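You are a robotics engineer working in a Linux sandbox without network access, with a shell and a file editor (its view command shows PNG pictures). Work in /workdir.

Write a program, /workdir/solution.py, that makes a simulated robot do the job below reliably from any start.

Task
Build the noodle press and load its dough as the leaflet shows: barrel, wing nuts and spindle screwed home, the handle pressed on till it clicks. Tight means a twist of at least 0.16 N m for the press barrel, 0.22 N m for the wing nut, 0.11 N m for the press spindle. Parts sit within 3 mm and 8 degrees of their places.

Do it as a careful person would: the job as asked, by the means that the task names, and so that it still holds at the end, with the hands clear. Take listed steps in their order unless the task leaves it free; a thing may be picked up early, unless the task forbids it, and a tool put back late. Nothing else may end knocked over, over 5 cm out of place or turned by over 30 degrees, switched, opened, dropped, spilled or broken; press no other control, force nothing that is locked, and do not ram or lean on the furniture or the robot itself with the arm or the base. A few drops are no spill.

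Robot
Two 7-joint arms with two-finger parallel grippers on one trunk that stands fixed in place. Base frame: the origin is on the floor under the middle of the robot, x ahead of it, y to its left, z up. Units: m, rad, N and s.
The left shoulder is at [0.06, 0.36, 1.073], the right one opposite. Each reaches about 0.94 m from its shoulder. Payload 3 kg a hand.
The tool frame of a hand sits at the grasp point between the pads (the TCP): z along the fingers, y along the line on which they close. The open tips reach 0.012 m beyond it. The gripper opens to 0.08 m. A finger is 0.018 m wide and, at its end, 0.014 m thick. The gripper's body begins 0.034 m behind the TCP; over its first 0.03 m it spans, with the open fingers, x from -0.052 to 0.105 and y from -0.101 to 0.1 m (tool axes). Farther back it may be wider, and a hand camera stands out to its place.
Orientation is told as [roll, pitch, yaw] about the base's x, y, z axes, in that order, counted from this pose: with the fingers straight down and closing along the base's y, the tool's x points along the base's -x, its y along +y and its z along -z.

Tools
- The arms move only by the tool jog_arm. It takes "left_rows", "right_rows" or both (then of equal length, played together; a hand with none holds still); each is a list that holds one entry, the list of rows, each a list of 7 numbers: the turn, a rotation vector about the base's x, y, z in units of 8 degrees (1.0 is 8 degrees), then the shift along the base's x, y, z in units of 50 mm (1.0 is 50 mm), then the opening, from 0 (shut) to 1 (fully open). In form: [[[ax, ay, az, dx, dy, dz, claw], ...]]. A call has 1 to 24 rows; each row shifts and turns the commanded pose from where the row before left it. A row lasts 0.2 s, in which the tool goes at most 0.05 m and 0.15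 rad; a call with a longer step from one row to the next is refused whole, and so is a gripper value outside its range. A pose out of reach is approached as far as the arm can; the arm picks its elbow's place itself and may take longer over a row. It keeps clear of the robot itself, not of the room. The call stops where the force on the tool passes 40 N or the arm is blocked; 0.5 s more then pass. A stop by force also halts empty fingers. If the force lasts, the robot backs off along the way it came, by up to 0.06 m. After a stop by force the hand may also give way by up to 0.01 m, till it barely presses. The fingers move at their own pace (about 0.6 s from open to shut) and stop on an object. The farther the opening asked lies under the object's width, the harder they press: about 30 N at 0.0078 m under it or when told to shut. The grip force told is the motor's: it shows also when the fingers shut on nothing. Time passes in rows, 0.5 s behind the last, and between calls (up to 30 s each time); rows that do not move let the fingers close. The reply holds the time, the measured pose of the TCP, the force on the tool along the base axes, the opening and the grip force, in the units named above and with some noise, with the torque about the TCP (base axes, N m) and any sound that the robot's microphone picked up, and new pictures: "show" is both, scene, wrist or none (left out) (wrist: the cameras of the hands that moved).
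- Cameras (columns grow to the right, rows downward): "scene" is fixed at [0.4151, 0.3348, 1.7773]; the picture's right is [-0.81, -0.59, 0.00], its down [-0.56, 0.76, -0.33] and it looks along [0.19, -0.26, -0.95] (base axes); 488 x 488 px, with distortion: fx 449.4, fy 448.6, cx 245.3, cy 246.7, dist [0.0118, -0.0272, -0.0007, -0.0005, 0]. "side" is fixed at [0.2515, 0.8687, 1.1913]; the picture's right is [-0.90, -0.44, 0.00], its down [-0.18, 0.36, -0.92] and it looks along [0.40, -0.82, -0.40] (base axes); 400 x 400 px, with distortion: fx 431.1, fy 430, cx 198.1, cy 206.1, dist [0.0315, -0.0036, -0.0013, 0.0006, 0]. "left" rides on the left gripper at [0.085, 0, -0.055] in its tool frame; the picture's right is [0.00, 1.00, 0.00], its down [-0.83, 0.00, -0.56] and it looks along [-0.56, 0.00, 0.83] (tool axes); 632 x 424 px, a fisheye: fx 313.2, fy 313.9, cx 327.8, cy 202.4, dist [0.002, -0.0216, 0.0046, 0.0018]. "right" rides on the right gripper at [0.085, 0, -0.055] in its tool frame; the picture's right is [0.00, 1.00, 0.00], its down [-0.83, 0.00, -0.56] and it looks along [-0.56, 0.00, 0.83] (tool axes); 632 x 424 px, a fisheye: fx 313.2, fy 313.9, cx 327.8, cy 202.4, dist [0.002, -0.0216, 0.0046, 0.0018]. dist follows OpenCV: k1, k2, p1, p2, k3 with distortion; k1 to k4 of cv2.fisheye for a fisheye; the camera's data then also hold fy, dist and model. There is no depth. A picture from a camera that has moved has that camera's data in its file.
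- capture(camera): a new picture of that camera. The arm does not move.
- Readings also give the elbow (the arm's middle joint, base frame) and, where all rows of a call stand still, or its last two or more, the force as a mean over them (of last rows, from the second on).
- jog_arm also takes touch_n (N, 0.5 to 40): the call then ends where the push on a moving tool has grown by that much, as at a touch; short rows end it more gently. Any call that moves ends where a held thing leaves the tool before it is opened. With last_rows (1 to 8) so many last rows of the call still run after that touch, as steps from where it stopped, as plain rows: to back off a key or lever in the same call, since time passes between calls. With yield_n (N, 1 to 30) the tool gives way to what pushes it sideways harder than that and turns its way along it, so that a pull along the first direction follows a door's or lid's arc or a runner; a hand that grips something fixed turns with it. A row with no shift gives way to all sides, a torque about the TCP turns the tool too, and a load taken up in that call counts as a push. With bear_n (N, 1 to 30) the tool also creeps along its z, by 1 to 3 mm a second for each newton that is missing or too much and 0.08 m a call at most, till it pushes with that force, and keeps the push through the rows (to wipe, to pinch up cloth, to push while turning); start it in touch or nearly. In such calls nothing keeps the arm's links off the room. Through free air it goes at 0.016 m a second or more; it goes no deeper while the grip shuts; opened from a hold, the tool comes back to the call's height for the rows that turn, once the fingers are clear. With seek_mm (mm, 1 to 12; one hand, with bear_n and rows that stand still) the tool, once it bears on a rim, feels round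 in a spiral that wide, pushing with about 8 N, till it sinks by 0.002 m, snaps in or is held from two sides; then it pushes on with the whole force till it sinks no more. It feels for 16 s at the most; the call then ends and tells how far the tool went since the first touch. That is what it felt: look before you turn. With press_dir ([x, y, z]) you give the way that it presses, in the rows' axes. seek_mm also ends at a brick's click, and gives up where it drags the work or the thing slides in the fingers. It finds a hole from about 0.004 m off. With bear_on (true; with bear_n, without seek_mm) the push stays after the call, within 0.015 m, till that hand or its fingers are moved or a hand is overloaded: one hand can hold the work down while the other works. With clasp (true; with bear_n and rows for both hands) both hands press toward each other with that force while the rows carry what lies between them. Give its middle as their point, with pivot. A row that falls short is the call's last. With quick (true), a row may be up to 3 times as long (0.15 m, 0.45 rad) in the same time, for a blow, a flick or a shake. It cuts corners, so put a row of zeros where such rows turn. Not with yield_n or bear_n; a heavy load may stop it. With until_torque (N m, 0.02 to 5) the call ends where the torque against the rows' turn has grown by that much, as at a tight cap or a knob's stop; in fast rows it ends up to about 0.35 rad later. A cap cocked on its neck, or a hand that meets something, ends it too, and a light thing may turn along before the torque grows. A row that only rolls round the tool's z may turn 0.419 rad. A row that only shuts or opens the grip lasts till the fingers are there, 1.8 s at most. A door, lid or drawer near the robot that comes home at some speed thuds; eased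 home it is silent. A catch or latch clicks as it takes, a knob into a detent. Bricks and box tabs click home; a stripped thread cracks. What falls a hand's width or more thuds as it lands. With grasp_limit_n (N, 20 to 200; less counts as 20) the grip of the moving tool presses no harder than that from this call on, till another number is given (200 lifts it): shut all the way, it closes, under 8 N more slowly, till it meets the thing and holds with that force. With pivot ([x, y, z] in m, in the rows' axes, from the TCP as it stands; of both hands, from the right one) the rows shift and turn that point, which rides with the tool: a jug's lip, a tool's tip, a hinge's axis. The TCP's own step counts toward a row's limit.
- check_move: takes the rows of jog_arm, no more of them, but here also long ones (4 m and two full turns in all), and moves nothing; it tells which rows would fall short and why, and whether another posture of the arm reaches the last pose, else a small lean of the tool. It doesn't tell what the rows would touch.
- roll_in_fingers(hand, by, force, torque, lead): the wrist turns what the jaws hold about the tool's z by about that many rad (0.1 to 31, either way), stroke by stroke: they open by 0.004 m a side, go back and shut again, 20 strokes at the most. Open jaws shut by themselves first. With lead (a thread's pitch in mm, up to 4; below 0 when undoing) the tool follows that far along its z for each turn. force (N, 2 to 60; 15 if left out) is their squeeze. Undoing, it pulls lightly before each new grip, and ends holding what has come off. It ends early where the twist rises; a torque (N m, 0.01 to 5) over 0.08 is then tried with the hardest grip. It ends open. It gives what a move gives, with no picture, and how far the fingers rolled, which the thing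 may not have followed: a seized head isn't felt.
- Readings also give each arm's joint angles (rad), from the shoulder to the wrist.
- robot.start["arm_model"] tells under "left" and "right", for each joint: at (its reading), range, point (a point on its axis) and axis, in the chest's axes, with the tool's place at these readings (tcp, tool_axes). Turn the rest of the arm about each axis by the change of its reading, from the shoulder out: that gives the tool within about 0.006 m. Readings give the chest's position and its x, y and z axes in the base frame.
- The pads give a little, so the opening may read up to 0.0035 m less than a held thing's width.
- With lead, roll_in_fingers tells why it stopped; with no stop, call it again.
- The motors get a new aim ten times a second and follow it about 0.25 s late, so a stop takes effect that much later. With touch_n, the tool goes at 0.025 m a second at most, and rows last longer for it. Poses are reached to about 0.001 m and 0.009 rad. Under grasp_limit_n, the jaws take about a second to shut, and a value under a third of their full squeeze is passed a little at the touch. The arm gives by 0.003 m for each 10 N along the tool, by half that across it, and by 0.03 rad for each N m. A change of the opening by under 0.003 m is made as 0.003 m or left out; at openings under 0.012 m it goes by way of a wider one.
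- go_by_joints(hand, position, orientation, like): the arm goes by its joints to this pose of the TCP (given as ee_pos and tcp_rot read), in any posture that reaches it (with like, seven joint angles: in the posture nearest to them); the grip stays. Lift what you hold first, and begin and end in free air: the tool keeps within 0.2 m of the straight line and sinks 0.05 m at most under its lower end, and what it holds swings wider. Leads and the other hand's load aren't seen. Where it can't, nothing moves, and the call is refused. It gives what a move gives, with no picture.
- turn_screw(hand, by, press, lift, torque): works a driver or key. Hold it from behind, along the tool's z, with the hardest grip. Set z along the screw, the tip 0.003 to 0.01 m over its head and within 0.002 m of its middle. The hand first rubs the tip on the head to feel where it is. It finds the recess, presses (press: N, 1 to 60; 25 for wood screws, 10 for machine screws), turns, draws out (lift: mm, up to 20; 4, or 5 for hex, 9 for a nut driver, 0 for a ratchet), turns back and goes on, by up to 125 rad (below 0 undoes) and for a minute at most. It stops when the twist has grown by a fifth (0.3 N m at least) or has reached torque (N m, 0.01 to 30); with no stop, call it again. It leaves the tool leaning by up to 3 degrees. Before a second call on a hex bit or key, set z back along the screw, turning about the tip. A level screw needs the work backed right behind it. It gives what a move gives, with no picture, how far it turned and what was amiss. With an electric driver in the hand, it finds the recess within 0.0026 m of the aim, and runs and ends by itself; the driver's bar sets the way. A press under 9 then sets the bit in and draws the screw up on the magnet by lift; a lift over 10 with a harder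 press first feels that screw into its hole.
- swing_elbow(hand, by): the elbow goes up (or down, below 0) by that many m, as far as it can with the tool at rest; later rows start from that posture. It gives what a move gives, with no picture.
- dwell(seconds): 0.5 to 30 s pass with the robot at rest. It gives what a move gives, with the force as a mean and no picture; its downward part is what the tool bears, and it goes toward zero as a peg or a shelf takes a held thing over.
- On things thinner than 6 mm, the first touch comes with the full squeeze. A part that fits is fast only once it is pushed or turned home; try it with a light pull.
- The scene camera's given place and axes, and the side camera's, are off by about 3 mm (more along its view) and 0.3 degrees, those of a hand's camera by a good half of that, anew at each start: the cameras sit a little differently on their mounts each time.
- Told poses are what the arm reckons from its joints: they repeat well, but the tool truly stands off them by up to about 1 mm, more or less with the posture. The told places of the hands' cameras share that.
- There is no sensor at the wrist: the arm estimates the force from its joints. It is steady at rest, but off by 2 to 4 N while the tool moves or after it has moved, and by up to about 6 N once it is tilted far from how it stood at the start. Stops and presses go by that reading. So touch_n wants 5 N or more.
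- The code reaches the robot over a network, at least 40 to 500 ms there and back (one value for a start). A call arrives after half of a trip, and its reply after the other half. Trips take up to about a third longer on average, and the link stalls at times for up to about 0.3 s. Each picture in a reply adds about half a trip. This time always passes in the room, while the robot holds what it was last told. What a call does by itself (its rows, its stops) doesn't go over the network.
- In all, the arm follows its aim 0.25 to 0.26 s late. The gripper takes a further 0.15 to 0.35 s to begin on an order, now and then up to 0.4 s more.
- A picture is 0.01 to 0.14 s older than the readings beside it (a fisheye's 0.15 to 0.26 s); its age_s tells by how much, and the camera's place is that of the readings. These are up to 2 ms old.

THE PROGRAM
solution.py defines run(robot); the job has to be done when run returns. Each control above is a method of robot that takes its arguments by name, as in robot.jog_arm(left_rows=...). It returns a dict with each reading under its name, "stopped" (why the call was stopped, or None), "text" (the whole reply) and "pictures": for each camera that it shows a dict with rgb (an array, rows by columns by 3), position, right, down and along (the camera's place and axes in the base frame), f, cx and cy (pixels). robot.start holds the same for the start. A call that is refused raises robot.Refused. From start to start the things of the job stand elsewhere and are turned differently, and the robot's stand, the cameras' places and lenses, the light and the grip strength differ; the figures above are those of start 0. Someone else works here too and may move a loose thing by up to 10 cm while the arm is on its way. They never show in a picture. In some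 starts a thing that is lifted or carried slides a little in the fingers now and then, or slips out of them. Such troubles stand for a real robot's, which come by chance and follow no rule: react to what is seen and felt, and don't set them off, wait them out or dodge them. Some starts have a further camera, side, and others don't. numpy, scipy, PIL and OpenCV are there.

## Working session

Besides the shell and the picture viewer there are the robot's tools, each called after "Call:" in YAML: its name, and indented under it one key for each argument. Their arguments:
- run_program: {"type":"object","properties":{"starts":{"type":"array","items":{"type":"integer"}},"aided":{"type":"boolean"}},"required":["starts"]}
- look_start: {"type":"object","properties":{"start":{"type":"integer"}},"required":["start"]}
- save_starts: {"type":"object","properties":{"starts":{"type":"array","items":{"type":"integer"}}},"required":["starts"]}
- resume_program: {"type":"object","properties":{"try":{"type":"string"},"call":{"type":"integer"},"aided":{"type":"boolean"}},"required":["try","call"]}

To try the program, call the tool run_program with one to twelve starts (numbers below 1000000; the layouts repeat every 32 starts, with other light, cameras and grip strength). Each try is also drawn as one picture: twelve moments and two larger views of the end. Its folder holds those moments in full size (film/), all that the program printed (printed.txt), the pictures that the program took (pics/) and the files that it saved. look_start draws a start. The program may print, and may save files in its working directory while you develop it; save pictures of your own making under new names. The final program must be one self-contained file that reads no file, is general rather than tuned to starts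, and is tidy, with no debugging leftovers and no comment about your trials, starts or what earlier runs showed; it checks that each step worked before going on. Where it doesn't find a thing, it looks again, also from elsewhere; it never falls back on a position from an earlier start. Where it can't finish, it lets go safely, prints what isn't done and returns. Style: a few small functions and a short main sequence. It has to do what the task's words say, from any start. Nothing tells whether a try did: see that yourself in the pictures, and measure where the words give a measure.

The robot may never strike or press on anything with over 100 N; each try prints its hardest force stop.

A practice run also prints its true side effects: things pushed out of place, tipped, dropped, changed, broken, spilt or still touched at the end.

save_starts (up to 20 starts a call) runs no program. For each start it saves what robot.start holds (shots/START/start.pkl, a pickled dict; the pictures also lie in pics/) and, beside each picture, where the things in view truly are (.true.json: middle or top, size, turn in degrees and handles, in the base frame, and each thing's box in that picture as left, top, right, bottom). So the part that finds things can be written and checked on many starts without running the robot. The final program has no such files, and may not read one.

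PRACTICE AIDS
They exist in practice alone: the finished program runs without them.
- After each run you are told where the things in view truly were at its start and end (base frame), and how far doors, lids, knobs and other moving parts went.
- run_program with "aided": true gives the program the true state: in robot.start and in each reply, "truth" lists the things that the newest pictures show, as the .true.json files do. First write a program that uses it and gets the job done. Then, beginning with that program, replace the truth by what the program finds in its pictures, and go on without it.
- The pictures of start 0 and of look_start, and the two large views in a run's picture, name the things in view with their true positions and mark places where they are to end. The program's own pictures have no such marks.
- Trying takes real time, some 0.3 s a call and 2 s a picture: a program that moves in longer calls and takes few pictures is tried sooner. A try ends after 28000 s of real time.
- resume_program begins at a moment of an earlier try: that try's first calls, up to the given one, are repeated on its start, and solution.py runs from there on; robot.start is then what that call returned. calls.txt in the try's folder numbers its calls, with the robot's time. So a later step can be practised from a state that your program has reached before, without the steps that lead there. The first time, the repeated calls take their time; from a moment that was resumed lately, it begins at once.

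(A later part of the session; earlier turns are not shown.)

```bash
cd /workdir; ls; ls runs | tail -30; wc -l src/* dev/*.py
```

```text
dev
pics
runs
shots
solution.py
src
start0
view
008_start5
009_start5
010_start5
011_start5
012_start5
013_start5
014_start5
015_start5
016_start5
017_start5
018_start5
019_start5
020_start5
021_start5
022_start5
023_start5
024_start0
024_start1
024_start10
024_start11
024_start2
024_start3
024_start4
024_start5
024_start6
024_start7
024_start8
024_start9
025_start0
025_start1
   229 src/1_geometry.py
    99 src/2_parts.py
   249 src/3_vision.py
   115 src/4_arm.py
    79 src/5_plan.py
   411 src/6_job.py
     2 dev/build.py
    14 dev/closeups.py
   199 dev/core.py
    73 dev/exp.py
    50 dev/geo.py
    49 dev/lab.py
    22 dev/m1.py
    24 dev/m2.py
    27 dev/m3.py
  1182 dev/main.py
    44 dev/measure.py
     6 dev/parts.py
    65 dev/spy.py
    16 dev/summ.py
     3 dev/sv.py
    19 dev/tfind.py
    15 dev/tfind2.py
    29 dev/tplan.py
    17 dev/truth.py
    88 dev/vis.py
  3126 total
```

```bash
cd /workdir; cat src/1_geometry.py src/2_parts.py
```

```text
"""Builds the noodle press and loads its dough, guided by the two hand cameras.

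Each part is modelled as a few simple solids. Their outlines are matched to the pictures to find
the parts and to measure how they sit in the fingers; the solids also serve to choose free grips.
Poses are 4 x 4 matrices in the base frame, and a part's origin is the middle of its underside.
"""
from collections import namedtuple
from functools import lru_cache
from itertools import product

import cv2
import numpy as np
from numpy.linalg import inv, norm
from scipy.spatial.transform import Rotation

DEG = np.pi / 180
TABLE = 0.74
UP = np.array([0.0, 0.0, 1.0])
FINGERS_DOWN = np.diag([-1.0, 1.0, -1.0])


class Trouble(Exception):
    """The job cannot go on."""


class Retry(Exception):
    """The step at hand has to be begun again."""


# ---------------------------------------------------------------- poses

def turn(vector):
    return Rotation.from_rotvec(vector).as_matrix()


def pose(point=(0, 0, 0), axes=np.eye(3)):
    T = np.eye(4)
    T[:3, :3], T[:3, 3] = axes, point
    return T


def nudge(six):
    return pose(six[:3], turn(six[3:]))


def upright(point, yaw=0.0):
    return pose(point, turn(UP * yaw))


def tool(point, yaw=0.0, pitch=0.0, roll=0.0):
    return pose(point, Rotation.from_euler('xyz', [roll, pitch, yaw]).as_matrix() @ FINGERS_DOWN)


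def tool_angles(T):
    """Roll, pitch and yaw as the robot counts them."""
    return Rotation.from_matrix(T[:3, :3] @ FINGERS_DOWN).as_euler('xyz')


def raised(T, height):
    return pose(UP * height) @ T


def no_lower(T, z):
    return raised(T, max(0, z - T[2, 3]))


def apply(T, points):
    return np.asarray(points) @ T[:3, :3].T + T[:3, 3]


def unit(v):
    return v / np.maximum(norm(v, axis=-1, keepdims=True), 1e-12)


def wrap(angle):
    return (angle + np.pi) % (2 * np.pi) - np.pi


def heading(T):
    return np.arctan2(T[1, 0], T[0, 0])


def tilt(T):
    return np.arccos(np.clip(T[2, 2], -1, 1))


def apart(A, B):
    """Level distance between two poses."""
    return norm((A - B)[:2, 3])


def cheapest(options, extra):
    """Of (cost, choice) pairs, the one whose cost and extra(choice) together are least."""
    best = np.inf, None
    for cost, choice in sorted(options, key=lambda option: option[0]):
        if cost >= best[0]:
            break
        cost += extra(choice)
        if cost < best[0]:
            best = cost, choice
    return best


# ---------------------------------------------------------------- solids

def line(a, b, step):
    """Rows of point and direction along a straight edge."""
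    a, b = np.array(a, float), np.array(b, float)
    n = max(1, int(norm(b - a) / step))
    return np.c_[a + (b - a) * (np.arange(n)[:, None] + 0.5) / n, np.tile(unit(b - a), (n, 1))]


def slab(start, way, low, high):
    """Where rays enter and leave the space between two bounds."""
    way = np.where(abs(way) < 1e-9, 1e-9, way)
    a, b = (low - start) / way, (high - start) / way
    return np.minimum(a, b), np.maximum(a, b)


def chord(start, way, radius):
    """Where rays enter and leave a circle; in reverse order if they miss it."""
    length = np.maximum((way * way).sum(1), 1e-12)
    middle = -(start * way).sum(1) / length
    half = middle ** 2 - ((start * start).sum(1) - radius ** 2) / length
    half = np.sign(half) * np.sqrt(abs(half))
    return middle - half, middle + half


class Round(namedtuple('Round', 'r z0 z1 bore x edges', defaults=(0, 0, 'tisb'))):
    """An upright cylinder or tube. The edges that show: top, inner, sides, bottom."""

    def hides(self, start, way, margin):
        flat = start[:, :2] - [self.x, 0]
        a, b = chord(flat, way[:, :2], self.r + margin)
        c, d = slab(start[:, 2], way[:, 2], self.z0 - margin, self.z1 + margin)
        enter, leave = np.maximum(a, c).clip(0), np.minimum(b, d).clip(None, 1)
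        hit = (enter < leave) & (self.z1 > self.z0)
        if self.bore:
            a, b = chord(flat, way[:, :2], self.bore - margin)
            hit &= (enter < a) | (leave > b)
        return hit

    def distance(self, points):
        r, z = np.hypot(points[:, 0] - self.x, points[:, 1]), points[:, 2]
        return np.hypot(r - r.clip(self.bore, self.r), z - z.clip(self.z0, self.z1))

    def outline(self, eye, step):
        edges = []
        for key, r, z in (('t', self.r, self.z1), ('i', self.bore, self.z1), ('b', self.r, self.z0)):
            if key in self.edges and r:
                a = np.linspace(0, 2 * np.pi, max(24, int(2 * np.pi * r / step)), endpoint=False)
                cos, sin = np.cos(a), np.sin(a)
                edges.append(np.c_[self.x + r * cos, r * sin, z + 0 * a, -sin, cos, 0 * a])
        away = np.hypot(eye[0] - self.x, eye[1])
        if 's' in self.edges and away > 1.2 * self.r:
            for side in (-1, 1):
                a = np.arctan2(eye[1], eye[0] - self.x) + side * np.arccos(self.r / away)
                foot = [self.x + self.r * np.cos(a), self.r * np.sin(a)]
                edges.append(line([*foot, self.z0], [*foot, self.z1], step))
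        return edges


class Block(namedtuple('Block', 'half_x half_y z0 z1 x y edges', defaults=(0, 0, 'tsb'))):
    """A box. The edges that show: top, sides, bottom."""

    def bounds(self):
        return np.array([[self.x - self.half_x, self.y - self.half_y, self.z0],
                         [self.x + self.half_x, self.y + self.half_y, self.z1]])

    def hides(self, start, way, margin):
        low, high = self.bounds()
        a, b = slab(start, way, low - margin, high + margin)
        return a.max(1).clip(0) < b.min(1).clip(None, 1)

    def distance(self, points):
        return norm(points - points.clip(*self.bounds()), axis=1)

    def outline(self, eye, step):
        corners = [(self.x + i * self.half_x, self.y + j * self.half_y)
                   for i, j in ((1, 1), (-1, 1), (-1, -1), (1, -1))]
        return [line(p, q, step) for a, b in zip(corners, corners[1:] + corners[:1])
                for key, p, q in (('t', (*a, self.z1), (*b, self.z1)), ('b', (*a, self.z0), (*b, self.z0)),
                                  ('s', (*a, self.z0), (*a, self.z1))) if key in self.edges]


class Rod(namedtuple('Rod', 'r x0 x1 z')):
    """A cylinder that lies along x."""
    SWAP = np.array([[0, 0, -1.0], [0, 1, 0], [1, 0, 0]])

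    def stood(self):
        return Round(self.r, self.x0, self.x1, 0, -self.z, 's')

    def hides(self, start, way, margin):
        return self.stood().hides(start @ self.SWAP.T, way @ self.SWAP.T, margin)

    def distance(self, points):
        return self.stood().distance(points @ self.SWAP.T)

    def outline(self, eye, step):
        return [np.c_[edge[:, :3] @ self.SWAP, edge[:, 3:] @ self.SWAP]
                for edge in self.stood().outline(self.SWAP @ eye, step)]


def outline(shape, eye, step):
    return np.vstack([edge for solid in shape for edge in solid.outline(eye, step)])


@lru_cache(maxsize=None)
def skeleton(shape):
    """Points along the edges of a shape."""
    return outline(shape, np.ones(3), 0.004)[:, :3]


def distance(shape, T, points):
    local = apply(inv(T), points)
    return np.min([solid.distance(local) for solid in shape], axis=0)


def gap(shape, T, things):
    """The least room between a shape and any of the things, each a shape with its pose."""
    points = apply(T, skeleton(shape))
    return min([1.0] + [min(distance(other, at, points).min(), distance(shape, T, apply(at, skeleton(other))).min())
                        for other, at in things if apart(at, T) < 0.25])


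def pair(make, offset):
    return [make(-offset), make(offset)]


# ---------------------------------------------------------------- the parts and the hand

POST = 0.06
POST_TOP = 0.1837

# The first solid of each shape has the top face by which the part is recognised.
SHAPES = {
    'stand': (Block(0.0845, 0.0545, 0, 0.0098, edges='tb'), Round(0.0393, 0.0108, 0.0108, edges='t'),
              *pair(lambda x: Round(0.0079, 0.01, 0.0586, x=x), POST),
              *pair(lambda x: Round(0.0038, 0.0586, POST_TOP, x=x, edges='ts'), POST)),
    'cradle': (Block(0.075, 0.034, 0, 0.007), Round(0.0329, 0.007, 0.0186, 0.0295),
               Round(0.019, 0.007, 0.007, edges='t'),
               *pair(lambda x: Round(0.0046, 0.007, 0.007, x=x, edges='t'), POST)),
    'bridge': (Block(0.075, 0.015, 0, 0.0096), Round(0.0127, 0.0096, 0.0177, 0.0078),
               *pair(lambda x: Round(0.0046, 0.0096, 0.0096, x=x, edges='t'), POST)),
    'bowl': (Round(0.0446, 0.004, 0.036, 0.0435, edges='tsb'),),
    'barrel': (Round(0.027, 0.057, 0.0595, 0.0248, edges='ti'), Round(0.028, 0.043, 0.057, 0.0245, edges='s'),
               Round(0.0272, 0, 0.043, 0.0245, edges='sb')),
    'disc': (Round(0.0261, 0.001, 0.003, edges='t'),),
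    'piston': (Round(0.0229, 0, 0.0106), Round(0.008, 0.0106, 0.029)),
    'dough': (Round(0.021, 0.0044, 0.0197),),
    'spindle': (Round(0.0136, 0.048, 0.0613), Round(0.0054, 0, 0.048, edges='sb'),
                Round(0.0038, 0.0613, 0.0758, edges='ts')),
    'handle': (Round(0.0118, 0, 0.0177, 0.0055), Rod(0.0078, 0.0245, 0.056, 0.009),
               Rod(0.0078, -0.056, -0.0245, 0.009)),
    'spacer': (Round(0.0089, 0, 0.09, 0.006),),
    'nut': (Round(0.0081, 0, 0.0108, 0.0041),
            *pair(lambda x: Block(0.0032, 0.0016, 0.008, 0.0196, x, edges='t'), 0.0142)),
}
PLATES = ('cradle', 'bridge')
WINGED = ('nut', 'handle')

# Colours as log(red / green) and log(blue / green), and how far they may stray.
TEAL, BRASS, PALE, STEEL = (-0.22, -0.16, 0.13), (0.3, -0.85, 0.3), (0.03, -0.08, 0.12), (0.08, -0.12, 0.2)

# How a part looks: its colour, the score of a good match, and the heights over the table at which to seek it.
Look = namedtuple('Look', 'colour good rests', defaults=((0.004,),))
LOOKS = {
    'stand': Look(TEAL, 1.5, (0,)), 'cradle': Look(TEAL, 1.55, (0.002, 0.012)),
    'bridge': Look(TEAL, 1.55, (0.002, 0.012)), 'bowl': Look(STEEL, 1.8), 'barrel': Look((0.15, -0.5, 0.35), 1.85),
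    'disc': Look(BRASS, 2.15, (0.013, 0.003)), 'piston': Look(BRASS, 1.7), 'dough': Look(PALE, 1.95),
    'spindle': Look(STEEL, 1.75), 'handle': Look(STEEL, 1.85), 'spacer': Look(STEEL, 1.65), 'nut': Look(BRASS, 1.65),
}

# How a part is gripped: the fingertips' height over its underside, its width there, the opening for
# coming and going, and how far beside its middle.
Grip = namedtuple('Grip', 'tip width opening aside', defaults=(0,))
GRIPS = {
    'bowl': Grip(0.016, 0.0032, 0.024, -0.044), 'cradle': Grip(0.0085, 0.065, 0.08),
    'disc': Grip(-0.001, 0.051, 0.066), 'barrel': Grip(0.045, 0.056, 0.068), 'dough': Grip(0.009, 0.039, 0.056),
    'piston': Grip(0.015, 0.0175, 0.03), 'spacer': Grip(0.076, 0.0175, 0.032), 'bridge': Grip(0.011, 0.0245, 0.04),
    'nut': Grip(0.005, 0.016, 0.03), 'spindle': Grip(0.05, 0.0267, 0.04), 'handle': Grip(0.003, 0.0235, 0.038),
}

# A thread: its pitch, the turns till it is home, the twist asked for, a stroke and the opening between strokes.
Thread = namedtuple('Thread', 'pitch turns twist stroke opening')
THREADS = {
    'barrel': Thread(0.0025, 2.0, 0.16, 76 * DEG, 0.066),
    'nut': Thread(0.00125, 5.8, 0.22, 180 * DEG, 0.046),
    'spindle': Thread(0.00175, 5.9, 0.11, 180 * DEG, 0.038),
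}

# The leaflet's steps: the part, its place along the stand, and the heights of its underside where it
# meets the press, where the hand has brought it home, and where it ends.
Step = namedtuple('Step', 'name kind x entry stop seat')
STEPS = (
    Step('bowl on its ring', 'bowl', 0, 0.02, 0.012, 0.012),
    Step('cradle over the posts', 'cradle', 0, POST_TOP, 0.06, 0.06),
    Step('disc in the cradle', 'disc', 0, 0.083, 0.08, 0.068),
    Step('barrel screwed in', 'barrel', 0, 0.08, 0.077, 0.072),
    Step('first lump of dough', 'dough', 0, 0.132, 0.123, 0.072),
    Step('second lump of dough', 'dough', 0, 0.132, 0.123, 0.096),
    Step('piston on the dough', 'piston', 0, 0.132, 0.12, 0.12),
    Step('first spacer', 'spacer', -POST, POST_TOP, 0.068, 0.068),
    Step('second spacer', 'spacer', POST, POST_TOP, 0.068, 0.068),
    Step('bridge over the posts', 'bridge', 0, POST_TOP, 0.158, 0.158),
    Step('first wing nut screwed on', 'nut', -POST, POST_TOP, 0.175, 0.168),
    Step('second wing nut screwed on', 'nut', POST, POST_TOP, 0.175, 0.168),
    Step('spindle screwed in', 'spindle', 0, 0.176, 0.16, 0.15),
    Step('handle pressed on', 'handle', 0, 0.226, 0.213, 0.212),
)

# The hand in the tool frame: body, side box, camera with its stalk, and wrist.
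PALM = (Block(0.022, 0.102, -0.105, -0.034),)
BODY = (Block(0.027, 0.102, -0.105, -0.034), Block(0.012, 0.016, -0.078, -0.04, -0.04),
        Block(0.019, 0.013, -0.08, -0.045, 0.091), Block(0.025, 0.006, -0.11, -0.068, 0.05), Round(0.046, -0.2, -0.105))


def fingers(opening):
    return (*pair(lambda y: Block(0.0095, 0.0075, -0.012, 0.012, 0, y), opening / 2 + 0.007),
            *pair(lambda y: Block(0.0105, 0.013, -0.034, -0.008, 0, y), opening / 2 + 0.013))


class Part:
    def __init__(self, kind, T):
        self.kind, self.shape, self.pose = kind, SHAPES[kind], T
        self.mounted = kind == 'stand'
```

```bash
cd /workdir; cat src/3_vision.py
```

```text
# ---------------------------------------------------------------- seeing

class View:
    """A picture from a hand's fisheye camera."""

    def __init__(self, picture, hand, mount):
        self.picture, self.hand = picture, hand
        u, _, vt = np.linalg.svd(np.array([picture['right'], picture['down'], picture['along']]).T)
        self.told = pose(picture['position'], u @ vt)
        self.image = cv2.GaussianBlur(picture['rgb'].astype(np.float32), (0, 0), 0.6)
        self.remount(mount)

    def remount(self, error):
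        self.pose = self.told @ nudge(error)
        self.eye = self.pose[:3, 3]

    def project(self, points):
        lens, q = self.picture, (points - self.eye) @ self.pose[:3, :3]
        r = np.maximum(np.hypot(q[..., 0], q[..., 1]), 1e-12)
        angle = np.arctan2(r, q[..., 2])
        scale = angle * np.polyval([*lens['dist'][::-1], 1], angle ** 2) / r
        return q[..., :2] * scale[..., None] * [lens['f'], lens['fy']] + [lens['cx'] - 0.5, lens['cy'] - 0.5]

    def sample(self, pixels):
        return cv2.remap(self.image, pixels.astype(np.float32), None, cv2.INTER_CUBIC,
                         borderMode=cv2.BORDER_REPLICATE)

    def sees(self, points, things=()):
        """Which points lie in the picture, hidden neither by the hand nor by the things."""
        pixels, size = self.project(points), np.array(self.image.shape[1::-1])
        seen = ((pixels > 5) & (pixels < size - 6)).all(1) & (norm(pixels - size / 2, axis=1) < 310)
        for (shape, T), margin in [(self.hand, 0.001)] + [(thing, -0.0002) for thing in things]:
            start = apply(inv(T), points)
            way = apply(inv(T), self.eye) - start
            for solid in shape:
                seen &= ~solid.hides(start, way, margin)
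        return seen

    def outline(self, shape, T, others):
        edges = outline(shape, apply(inv(T), self.eye), max(0.0012, norm(T[:3, 3] - self.eye) / 110))
        return edges[self.sees(apply(T, edges[:, :3]), [(shape, T), *others])]

    def match(self, edges, T, reach):
        """For each outline point: the nearest edge in the picture, its normal and its weight."""
        points = apply(T, edges[:, :3])
        pixels = self.project(points)
        along = unit(self.project(points + edges[:, 3:] @ T[:3, :3].T * 1e-4) - pixels)
        normal = along[:, ::-1] * [1, -1]
        steps = np.arange(-2 * np.ceil(2.5 * reach + 1), 2 * np.ceil(2.5 * reach + 1) + 1) / 2
        across = pixels[:, None] + normal[:, None] * steps[:, None]
        profile = sum(self.sample(across + along[:, None] * k) for k in (-1, 0, 1)) / 3
        slope = norm(profile[:, 2:] - profile[:, :-2], axis=2)
        before, peak, after, steps = slope[:, :-2], slope[:, 1:-1], slope[:, 2:], steps[2:-2]
        peak = np.where((peak >= after) & (peak > before), peak, 0)
        best = np.arange(len(edges)), (peak / (peak + 10) * np.exp(-0.5 * (steps / reach) ** 2)).argmax(1)
        bend = np.minimum((before - 2 * peak + after)[best], -1e-6)
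        offset = steps[best[1]] + 0.25 * (before - after)[best] / bend * (peak[best] > 0)
        return pixels + normal * offset[:, None], normal, np.clip((peak[best] - 2.5) / 12, 0, 1)


def adjust(shape, views, place, slack, others=(), start=3):
    """Finds the numbers x, each within about its slack, for which the shape at place(x) fits the
    views best. Returns them with the share of the outline that lies on edges."""
    slack = np.asarray(slack, float)
    x, free = np.zeros(len(slack)), np.flatnonzero(slack)
    prior = 1 / slack[free] ** 2
    for reach in [r for r in (12, 8, 6, 4, 3, 2, 1.5, 1, 1) if r <= start]:
        T = place(x)
        shown = [(view, view.outline(shape, T, others)) for view in views]
        shown = [(view, edges, *view.match(edges, T, reach)) for view, edges in shown if len(edges) > 8]
        if not shown:
            return x, 0.0

        def misses(trial):
            at = place(trial)
            return np.concatenate([((view.project(apply(at, edges[:, :3])) - found) * normal).sum(1)
                                   for view, edges, found, normal, _ in shown])

        weight, miss = np.concatenate([each[-1] for each in shown]), misses(x)
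        slope = np.array([(misses(x + 1e-6 * np.eye(len(x))[i]) - miss) / 1e-6 for i in free]).T
        change = np.zeros(len(free))
        for _ in range(5):
            trust = weight / (1 + ((miss + slope @ change) / (0.5 * reach)) ** 2)
            change = -np.linalg.solve(slope.T @ (slope * trust[:, None]) + np.diag(prior),
                                      slope.T @ (trust * miss) + prior * x[free])
        x[free] += change
    place(x)
    return x, float(np.mean(np.minimum(1, 2 * weight) * np.exp(-0.5 * ((miss + slope @ change) / 0.6) ** 2)))


def fit(shape, T, views, slack, others=(), start=3, about=None):
    """Refines a pose; slack is along and about the axes of the frame `about`, or the part's own."""
    frame = T if about is None else about
    back = inv(frame) @ T
    x, score = adjust(shape, views, lambda trial: frame @ nudge(trial) @ back, slack, others, start)
    return frame @ nudge(x) @ back, score


def likeness(image, colour):
    logs = np.log(image.clip(0) + 6)
    red, blue, spread = colour
    off = (logs[..., 0] - logs[..., 1] - red) ** 2 + (logs[..., 2] - logs[..., 1] - blue) ** 2
    return np.exp(-0.5 * off / spread ** 2)


class Plan:
    """The workplace as seen from above, on a grid whose rows run along x."""
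    CELL, COARSE = 0.0015, 8

    def __init__(self, views):
        self.views = views
        eyes = np.array([view.eye[:2] for view in views])
        self.corner = eyes.min(0) - [0.1, 0.48]
        self.count = ((eyes.max(0) + [0.42, 0.48] - self.corner) / self.CELL // self.COARSE).astype(int)

    def point(self, cell):
        return self.corner + np.asarray(cell) * self.CELL

    def layers(self, z):
        """Each view laid on the level plane at z, with how well it sees each cell."""
        nodes = self.point(np.indices(self.count).transpose(1, 2, 0) * self.COARSE + (self.COARSE - 1) / 2)
        nodes = np.dstack([nodes, np.full(self.count, z)])
        size = tuple(self.count[::-1] * self.COARSE)
        for view in self.views:
            weight = view.sees(nodes.reshape(-1, 3)).reshape(self.count) * unit(view.eye - nodes)[..., 2] ** 6
            yield view.sample(cv2.resize(view.project(nodes), size)), cv2.resize(weight, size)

    def features(self, z, colour):
        """Edge direction as a doubled angle (two channels) and likeness to the colour."""
        total, weights = 0, 0.03
        for image, weight in self.layers(z):
            gx, gy = cv2.Sobel(image, -1, 0, 1), cv2.Sobel(image, -1, 1, 0)
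            edge = np.dstack([np.einsum('ijk,ijk->ij', gx - gy, gx + gy), np.einsum('ijk,ijk->ij', gx, 2 * gy)])
            edge /= np.hypot(edge[..., :1], edge[..., 1:]) + 60 ** 2
            total = total + np.dstack([edge, likeness(image, colour)]) * weight[..., None]
            weights = weights + weight[..., None]
        return cv2.GaussianBlur((total / weights).astype(np.float32), (0, 0), 0.8)

    def stencil(self, shape, yaw):
        """The features that the shape's face would show."""
        face, T = shape[0], upright((0, 0, 0), yaw)
        edges = outline(shape, UP, self.CELL / 2)
        edges = edges[(abs(edges[:, 2] - face.z1) < 0.0011) & (edges[:, 5] == 0)]
        half = int(norm(edges[:, :2], axis=1).max() / self.CELL) + 2
        cells = np.round(apply(T, edges[:, :3])[:, :2] / self.CELL).astype(int) + half
        doubled = 2 * (np.arctan2(edges[:, 4], edges[:, 3]) + yaw + np.pi / 2)
        stencil = np.zeros((2 * half + 1, 2 * half + 1, 3), np.float32)
        np.add.at(stencil, tuple(cells.T), np.c_[np.cos(doubled), np.sin(doubled), 0 * doubled] / len(edges))
        grid = (np.indices(stencil.shape[:2]).reshape(2, -1).T - half) * self.CELL
        inside = distance([face], T, np.c_[grid, np.full(len(grid), face.z1)]) < 0.0004
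        stencil[..., 2] = 0.5 * inside.reshape(stencil.shape[:2]) / inside.sum()
        return stencil

    def guesses(self, kind, count):
        """The poses at which the plan looks most like the part."""
        shape, peaks = SHAPES[kind], []
        yaws = np.arange(0, np.pi, 7.5 * DEG) if isinstance(shape[0], Block) else [0]
        for rest in LOOKS[kind].rests:
            features = self.features(TABLE + rest + shape[0].z1, LOOKS[kind].colour)
            for yaw in yaws:
                stencil = self.stencil(shape, yaw)
                scores = cv2.matchTemplate(features, stencil, cv2.TM_CCORR)
                for _ in range(count):
                    _, score, _, (column, row) = cv2.minMaxLoc(scores)
                    point = self.point(np.array([row, column]) + len(stencil) // 2)
                    peaks.append((score, upright((*point, TABLE + rest), yaw)))
                    cv2.circle(scores, (column, row), 14, 0, -1)
        best = []
        for score, T in sorted(peaks, key=lambda peak: -peak[0]):
            if len(best) < count and all(apart(T, other) > 0.02 for _, other in best):
                best.append((score, T))
        return best


class Table:
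    """Tells where the table top is bare."""

    def __init__(self, views, stand):
        self.plan = Plan(views)
        around = apply(stand, outline([Block(0.105, 0.075, 0, 0, edges='t')], UP, 0.004)[:, :3])
        colours = np.vstack([view.sample(view.project(around)[None])[0][view.sees(around)] for view in views])
        red, green, blue = np.log(np.median(colours, axis=0) + 6)
        bare = self.plan.features(TABLE, (red - green, blue - green, 0.11))[..., 2] > 0.45
        bare = cv2.morphologyEx(bare.astype(np.uint8), cv2.MORPH_CLOSE, np.ones((3, 3)))
        self.bare = np.pad(bare[1:-1, 1:-1], 1)

    def cells(self, points):
        return np.round((points[:, :2] - self.plan.corner) / Plan.CELL).astype(int).clip(0, np.array(self.bare.shape) - 1)

    def room(self, lifted=()):
        """A function for the distance from points to anything but bare table, once the parts are lifted."""
        bare = self.bare.copy()
        for part in lifted:
            hull = cv2.convexHull(self.cells(apply(part.pose, skeleton(part.shape[:1])))[:, ::-1].astype(np.int32))
            cv2.fillConvexPoly(bare, hull, 1)
            cv2.polylines(bare, [hull], True, 1, 13)
        rooms = cv2.distanceTransform(bare, cv2.DIST_L2, 3) * Plan.CELL
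        return lambda points: rooms[tuple(self.cells(points).T)].min()


def refine(kind, T, views, others=(), start=4):
    """Fits a loose part to the views. Plates may lie aslant on a tray's rim; the rest keep their level."""
    aslant = (0.004, 0.2, 0.1) if kind in PLATES else (0, 0, 0)
    yaw = 0.2 if kind in ('stand', *PLATES, *WINGED) else 0
    return fit(SHAPES[kind], T, views, (0.01, 0.01, *aslant, yaw), others, start)


def refine_level(kind, T, views, others):
    """Fits a loose part on whichever level suits the views best: table, tray or rest."""
    tries = []
    for rest in (0, 0.004, 0.013):
        sight = T[:3, 3] - views[0].eye
        tries.append(refine(kind, pose(sight * (TABLE + rest - T[2, 3]) / sight[2]) @ T, views, others))
    return max(tries, key=lambda each: each[1] + 0.05 * (abs(each[0][2, 3] - T[2, 3]) < 0.001))


def refine_turned(kind, T, views, others=()):
    """Fits a loose part, also trying the turns that its top face does not tell."""
    if kind in PLATES:
        turns = [(roll, 0, 0) for roll in (0, -0.4, 0.4)]
    else:
        turns = [UP * yaw for yaw in (np.arange(0, np.pi, 20 * DEG) if kind in WINGED else [0])]
    return max((refine(kind, T @ pose(axes=turn(each)), views, others) for each in turns), key=lambda each: each[1])


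def sightings(kind, plan, known):
    """Where parts of this kind may be, away from the known things, each with a score near 1 if it is good."""
    for look, guess in plan.guesses(kind, 5):
        if look > 0.41 * LOOKS[kind].good and all(apart(guess, T) > 0.025 for _, T in known):
            views = sorted(plan.views, key=lambda view: apart(view.pose, guess))[:2]
            T, score = refine_turned(kind, guess, views)
            if apart(T, guess) < 0.02:
                yield (look + score) / LOOKS[kind].good, kind, T


def recognise(kinds, plans, known):
    """Finds parts of these kinds, the best matches first, no two in one place."""
    missing, found = list(kinds), []
    seen = [each for kind in sorted(set(kinds)) for plan in plans for each in sightings(kind, plan, known)]
    for score, kind, T in sorted(seen, key=lambda each: -each[0]):
        taken = known + [(part.shape, part.pose) for part in found]
        centre = apply(T, [[0, 0, 0.005]])
        if score > 0.75 and kind in missing and all(
                apart(T, at) > 0.025 and distance(shape, at, centre)[0] > 0.005 for shape, at in taken):
            missing.remove(kind)
            found.append(Part(kind, T))
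    return found
```

```bash
cd /workdir; cat src/4_arm.py src/5_plan.py
```

```text
# ---------------------------------------------------------------- moving

class Arm:
    """One arm. It is kept in an upright plane through its shoulder, the elbow up."""
    UPPER, LOWER, REACH = 0.3266, 0.3928, 0.713

    def __init__(self, robot, name):
        self.robot, self.name, self.side = robot, name, 1 if name == 'left' else -1
        self.shoulder = np.array([0.06, 0.36 * self.side, 1.073])
        self.home = tool((0.42, 0.04 + 0.37 * self.side, 1.05))
        self.reply, self.opening, self.mount = robot.start, 0.08, np.zeros(6)
        self.offset, self.part, self.hold, self.heard = np.eye(4), None, None, ''

    def read(self, key):
        return np.array(self.reply[f'{self.name}_{key}'])

    @property
    def now(self):
        return tool(self.read('ee_pos'), *self.read('tcp_rot')[::-1])

    @property
    def width(self):
        return float(self.read('gripper_width'))

    def wrist(self, T):
        """The wrist's bearing from the shoulder, how far out it is and how far up."""
        axis = T[:3, 2]
        point = T[:3, 3] - 0.207 * axis - self.shoulder
        out = point * [1, 1, 0]
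        point -= 0.088 * unit(out - (out @ axis) * axis)
        return np.arctan2(point[1], point[0]), np.hypot(*point[:2]), point[2]

    def stretch(self, T):
        return np.hypot(*self.wrist(T)[1:])

    def roll(self, T):
        """The last joint's angle, which is 0 with the camera toward the shoulder."""
        return wrap(self.side * (tool_angles(T)[2] - self.wrist(T)[0]) + 0.785) - 0.785

    def strain(self, T):
        """0 for an easy pose, more toward the arm's limits, infinite beyond them."""
        if T[2, 2] > -np.cos(37 * DEG) or self.stretch(T) > self.REACH or not -3.45 < self.roll(T) < 1.85:
            return np.inf
        return 25 * max(0, self.stretch(T) - 0.695) + 0.1 * abs(self.roll(T) + 0.2)

    def posture(self, T):
        bearing, out, up = self.wrist(T)
        a, b, d = self.UPPER, self.LOWER, np.hypot(out, up)
        shoulder = np.arctan2(out, up) - np.arccos(min(1, (a * a + d * d - b * b) / (2 * a * d))) - 0.2554
        elbow = np.arctan2(out, up) + np.arccos(min(1, (b * b + d * d - a * a) / (2 * b * d))) + 0.2116 - shoulder
        return [-self.side * bearing, shoulder, 0, elbow, 0, np.pi - shoulder - elbow, self.roll(T)]

    def drawn_in(self, T):
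        """The pose, brought toward the shoulder as far as it takes to reach it."""
        inward = pose(0.003 * unit((self.shoulder - T[:3, 3]) * [1, 1, 0]))
        while self.stretch(T) > 0.708:
            T = inward @ T
        return T

    def rows(self, shift=(0, 0, 0), spin=(0, 0, 0), count=1):
        row = [*np.divide(spin, 8 * DEG * count), *np.divide(shift, 0.05 * count), self.opening / 0.08]
        return [[float(value) for value in row]] * count

    def jog(self, rows, **options):
        """Plays the rows; tells whether they ran to their end."""
        for first in range(0, len(rows), 24):
            self.reply = self.robot.jog_arm(**{f'{self.name}_rows': [rows[first:first + 24]]}, **options)
            self.heard += str(self.reply.get('heard', ''))
            if self.reply['stopped']:
                return False
        return True

    def move(self, goal, step=0.04, spin=0.12, rest=1, **options):
        now = self.now
        shift, twist = (goal - now)[:3, 3], Rotation.from_matrix(goal[:3, :3] @ now[:3, :3].T).as_rotvec()
        count = int(np.ceil(max(norm(shift) / step, norm(twist) / spin, 1)))
        return self.jog(self.rows(shift, twist, count) + self.rows() * rest, **options)

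    def feel(self, goal, step=0.002):
        """Moves slowly and stops at a touch; tells whether the way was free."""
        return self.move(goal, step, touch_n=6)

    def wait(self, count=3):
        self.jog(self.rows() * count)

    def grip(self, opening):
        self.opening = opening
        self.jog(self.rows())

    def settle(self, goal, point=(0, 0, 0)):
        """Brings a point of the tool frame exactly to where the goal has it."""
        for gain in (1, 0.8, 0.8, 0.8):
            now = self.now
            miss = apply(goal, point) - apply(now, point)
            twist = Rotation.from_matrix(goal[:3, :3] @ now[:3, :3].T).as_rotvec()
            if norm(miss * [1, 1, 0.3]) < 0.0003 and norm(twist) < 0.005:
                break
            axes = turn(gain * twist) @ now[:3, :3]
            self.move(pose(apply(now, point) + gain * miss - axes @ point, axes), 0.01, 0.06, rest=2)

    def travel(self, goal):
        """Goes by the joints, through free air."""
        self.reply = self.robot.go_by_joints(
            hand=self.name, position=goal[:3, 3].tolist(), orientation=tool_angles(goal).tolist(),
            like=[float(angle) for angle in self.posture(goal)])

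    def look(self):
        picture = self.robot.capture(camera=self.name)['pictures'][self.name]
        return View(picture, (fingers(self.width) + PALM, self.now), self.mount)

    def holds(self):
        grip = GRIPS[self.part.kind]
        return abs(self.width - grip.width) < min(0.012, 0.6 * grip.width) and self.read('grip_force') > 0.7


# ---------------------------------------------------------------- choosing grips and places

def awkwardness(arm, T, part, at, things):
    """How hard it is for the arm to hold the part, lying at `at`, from the tool pose T."""
    strain = arm.strain(T)
    if strain == np.inf:
        return strain
    jaws = fingers(GRIPS[part.kind].opening)
    room = min(gap(jaws, T, things) + 0.003, gap(BODY, T, things + [(part.shape, at)]),
               apply(T, skeleton(BODY))[:, 2].min() - TABLE - 0.013,
               apply(T, skeleton(jaws))[:, 2].min() - TABLE + 0.004)
    return np.inf if room < 0.002 else strain + 60 * max(0, 0.014 - room)


def grips(part):
    """The ways to grip a part, as costs with tool poses in the part's frame."""
    grip = GRIPS[part.kind]
    most = 60 if part.kind in PLATES else 30
    for yaw, pitch in product(np.arange(0, 360, 5) * DEG, np.arange(-most, most + 1, 10) * DEG):
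        skew = abs(np.sin(yaw)) * (part.kind in WINGED)
        if skew > 0.3:
            continue
        corner = turn([0, pitch, 0]) @ [0.0095 * np.sign(pitch), 0, -0.012]
        back = -corner[0] * (abs(pitch) > 35 * DEG)
        T = upright((0, 0, 0), yaw) @ tool((back, grip.aside, grip.tip - corner[2]), 0, pitch)
        yield 2.5 * abs(pitch) + 0.5 * (pitch != 0) + 1.5 * skew, T


def stroke_start(arm, kind, seat):
    """The tool's yaw at which each stroke of a screwed part begins."""
    middle = arm.wrist(tool(seat[:3, 3]))[0]
    if kind == 'barrel':
        middle = min(heading(seat), heading(seat) + np.pi, key=lambda yaw: abs(arm.roll(tool(seat[:3, 3], yaw)) + 0.785))
    return middle + THREADS[kind].stroke / 2


def choose_seat(arm, part, hold, seat, things):
    """The cost and the pose of the part, turned on its seat as suits the hand that holds it."""
    if part.kind in THREADS:
        yaws = [stroke_start(arm, part.kind, seat) - tool_angles(seat @ inv(hold))[2]]
    else:
        yaws = np.arange(0, 2 * np.pi, np.pi if part.kind in (*PLATES, 'handle') else 5 * DEG)
    seats = [seat @ upright((0, 0, 0), yaw) for yaw in yaws]
    return cheapest([(arm.strain(at @ inv(hold)), at) for at in seats],
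                    lambda at: awkwardness(arm, at @ inv(hold), part, at, things))


def choose_grip(arm, part, things, seat=None):
    """The best tool pose in the part's frame; for a plate, if it can be, one that also serves on the seat."""
    def extra(grip):
        cost = awkwardness(arm, part.pose @ grip, part, part.pose, things)
        if cost < np.inf and seat is not None and part.kind in PLATES:
            cost += min(5, choose_seat(arm, part, inv(grip), seat, things)[0])
        return cost

    return cheapest([(cost + arm.strain(part.pose @ grip), grip) for cost, grip in grips(part)], extra)[1]


def choose_spot(arm, room, stand, things):
    """Where to lay the held part on the bare table: the tool's pose for it and the part's, once it lies."""
    part, points = arm.part, skeleton(arm.part.shape)
    options = []
    for x, y, yaw in product(np.arange(0.35, 0.8, 0.025), np.arange(-0.1, 0.6, 0.025), np.arange(0, 2 * np.pi, 30 * DEG)):
        flat = upright((x, y * arm.side, TABLE), yaw)
        if apart(flat, stand) > 0.2 and arm.stretch(tool(flat[:3, 3])) < 0.68 and room(apply(flat, points[::4])) > 0.015:
            options += [(2 * apart(flat, arm.now) + 3 * abs(lean), (flat, lean)) for lean in np.arange(-2, 3) * 15 * DEG]

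    def leaned(flat, lean):
        at = flat @ pose(axes=turn(lean * arm.hold[1, :3]))
        return raised(at, TABLE - apply(at, points)[:, 2].min())

    def extra(choice):
        at = leaned(*choice)
        return np.inf if gap(part.shape, at, things) < 0.02 else awkwardness(arm, at @ inv(arm.hold), part, at, things)

    choice = cheapest(options, extra)[1]
    return choice and (leaned(*choice) @ inv(arm.hold), choice[0])
```

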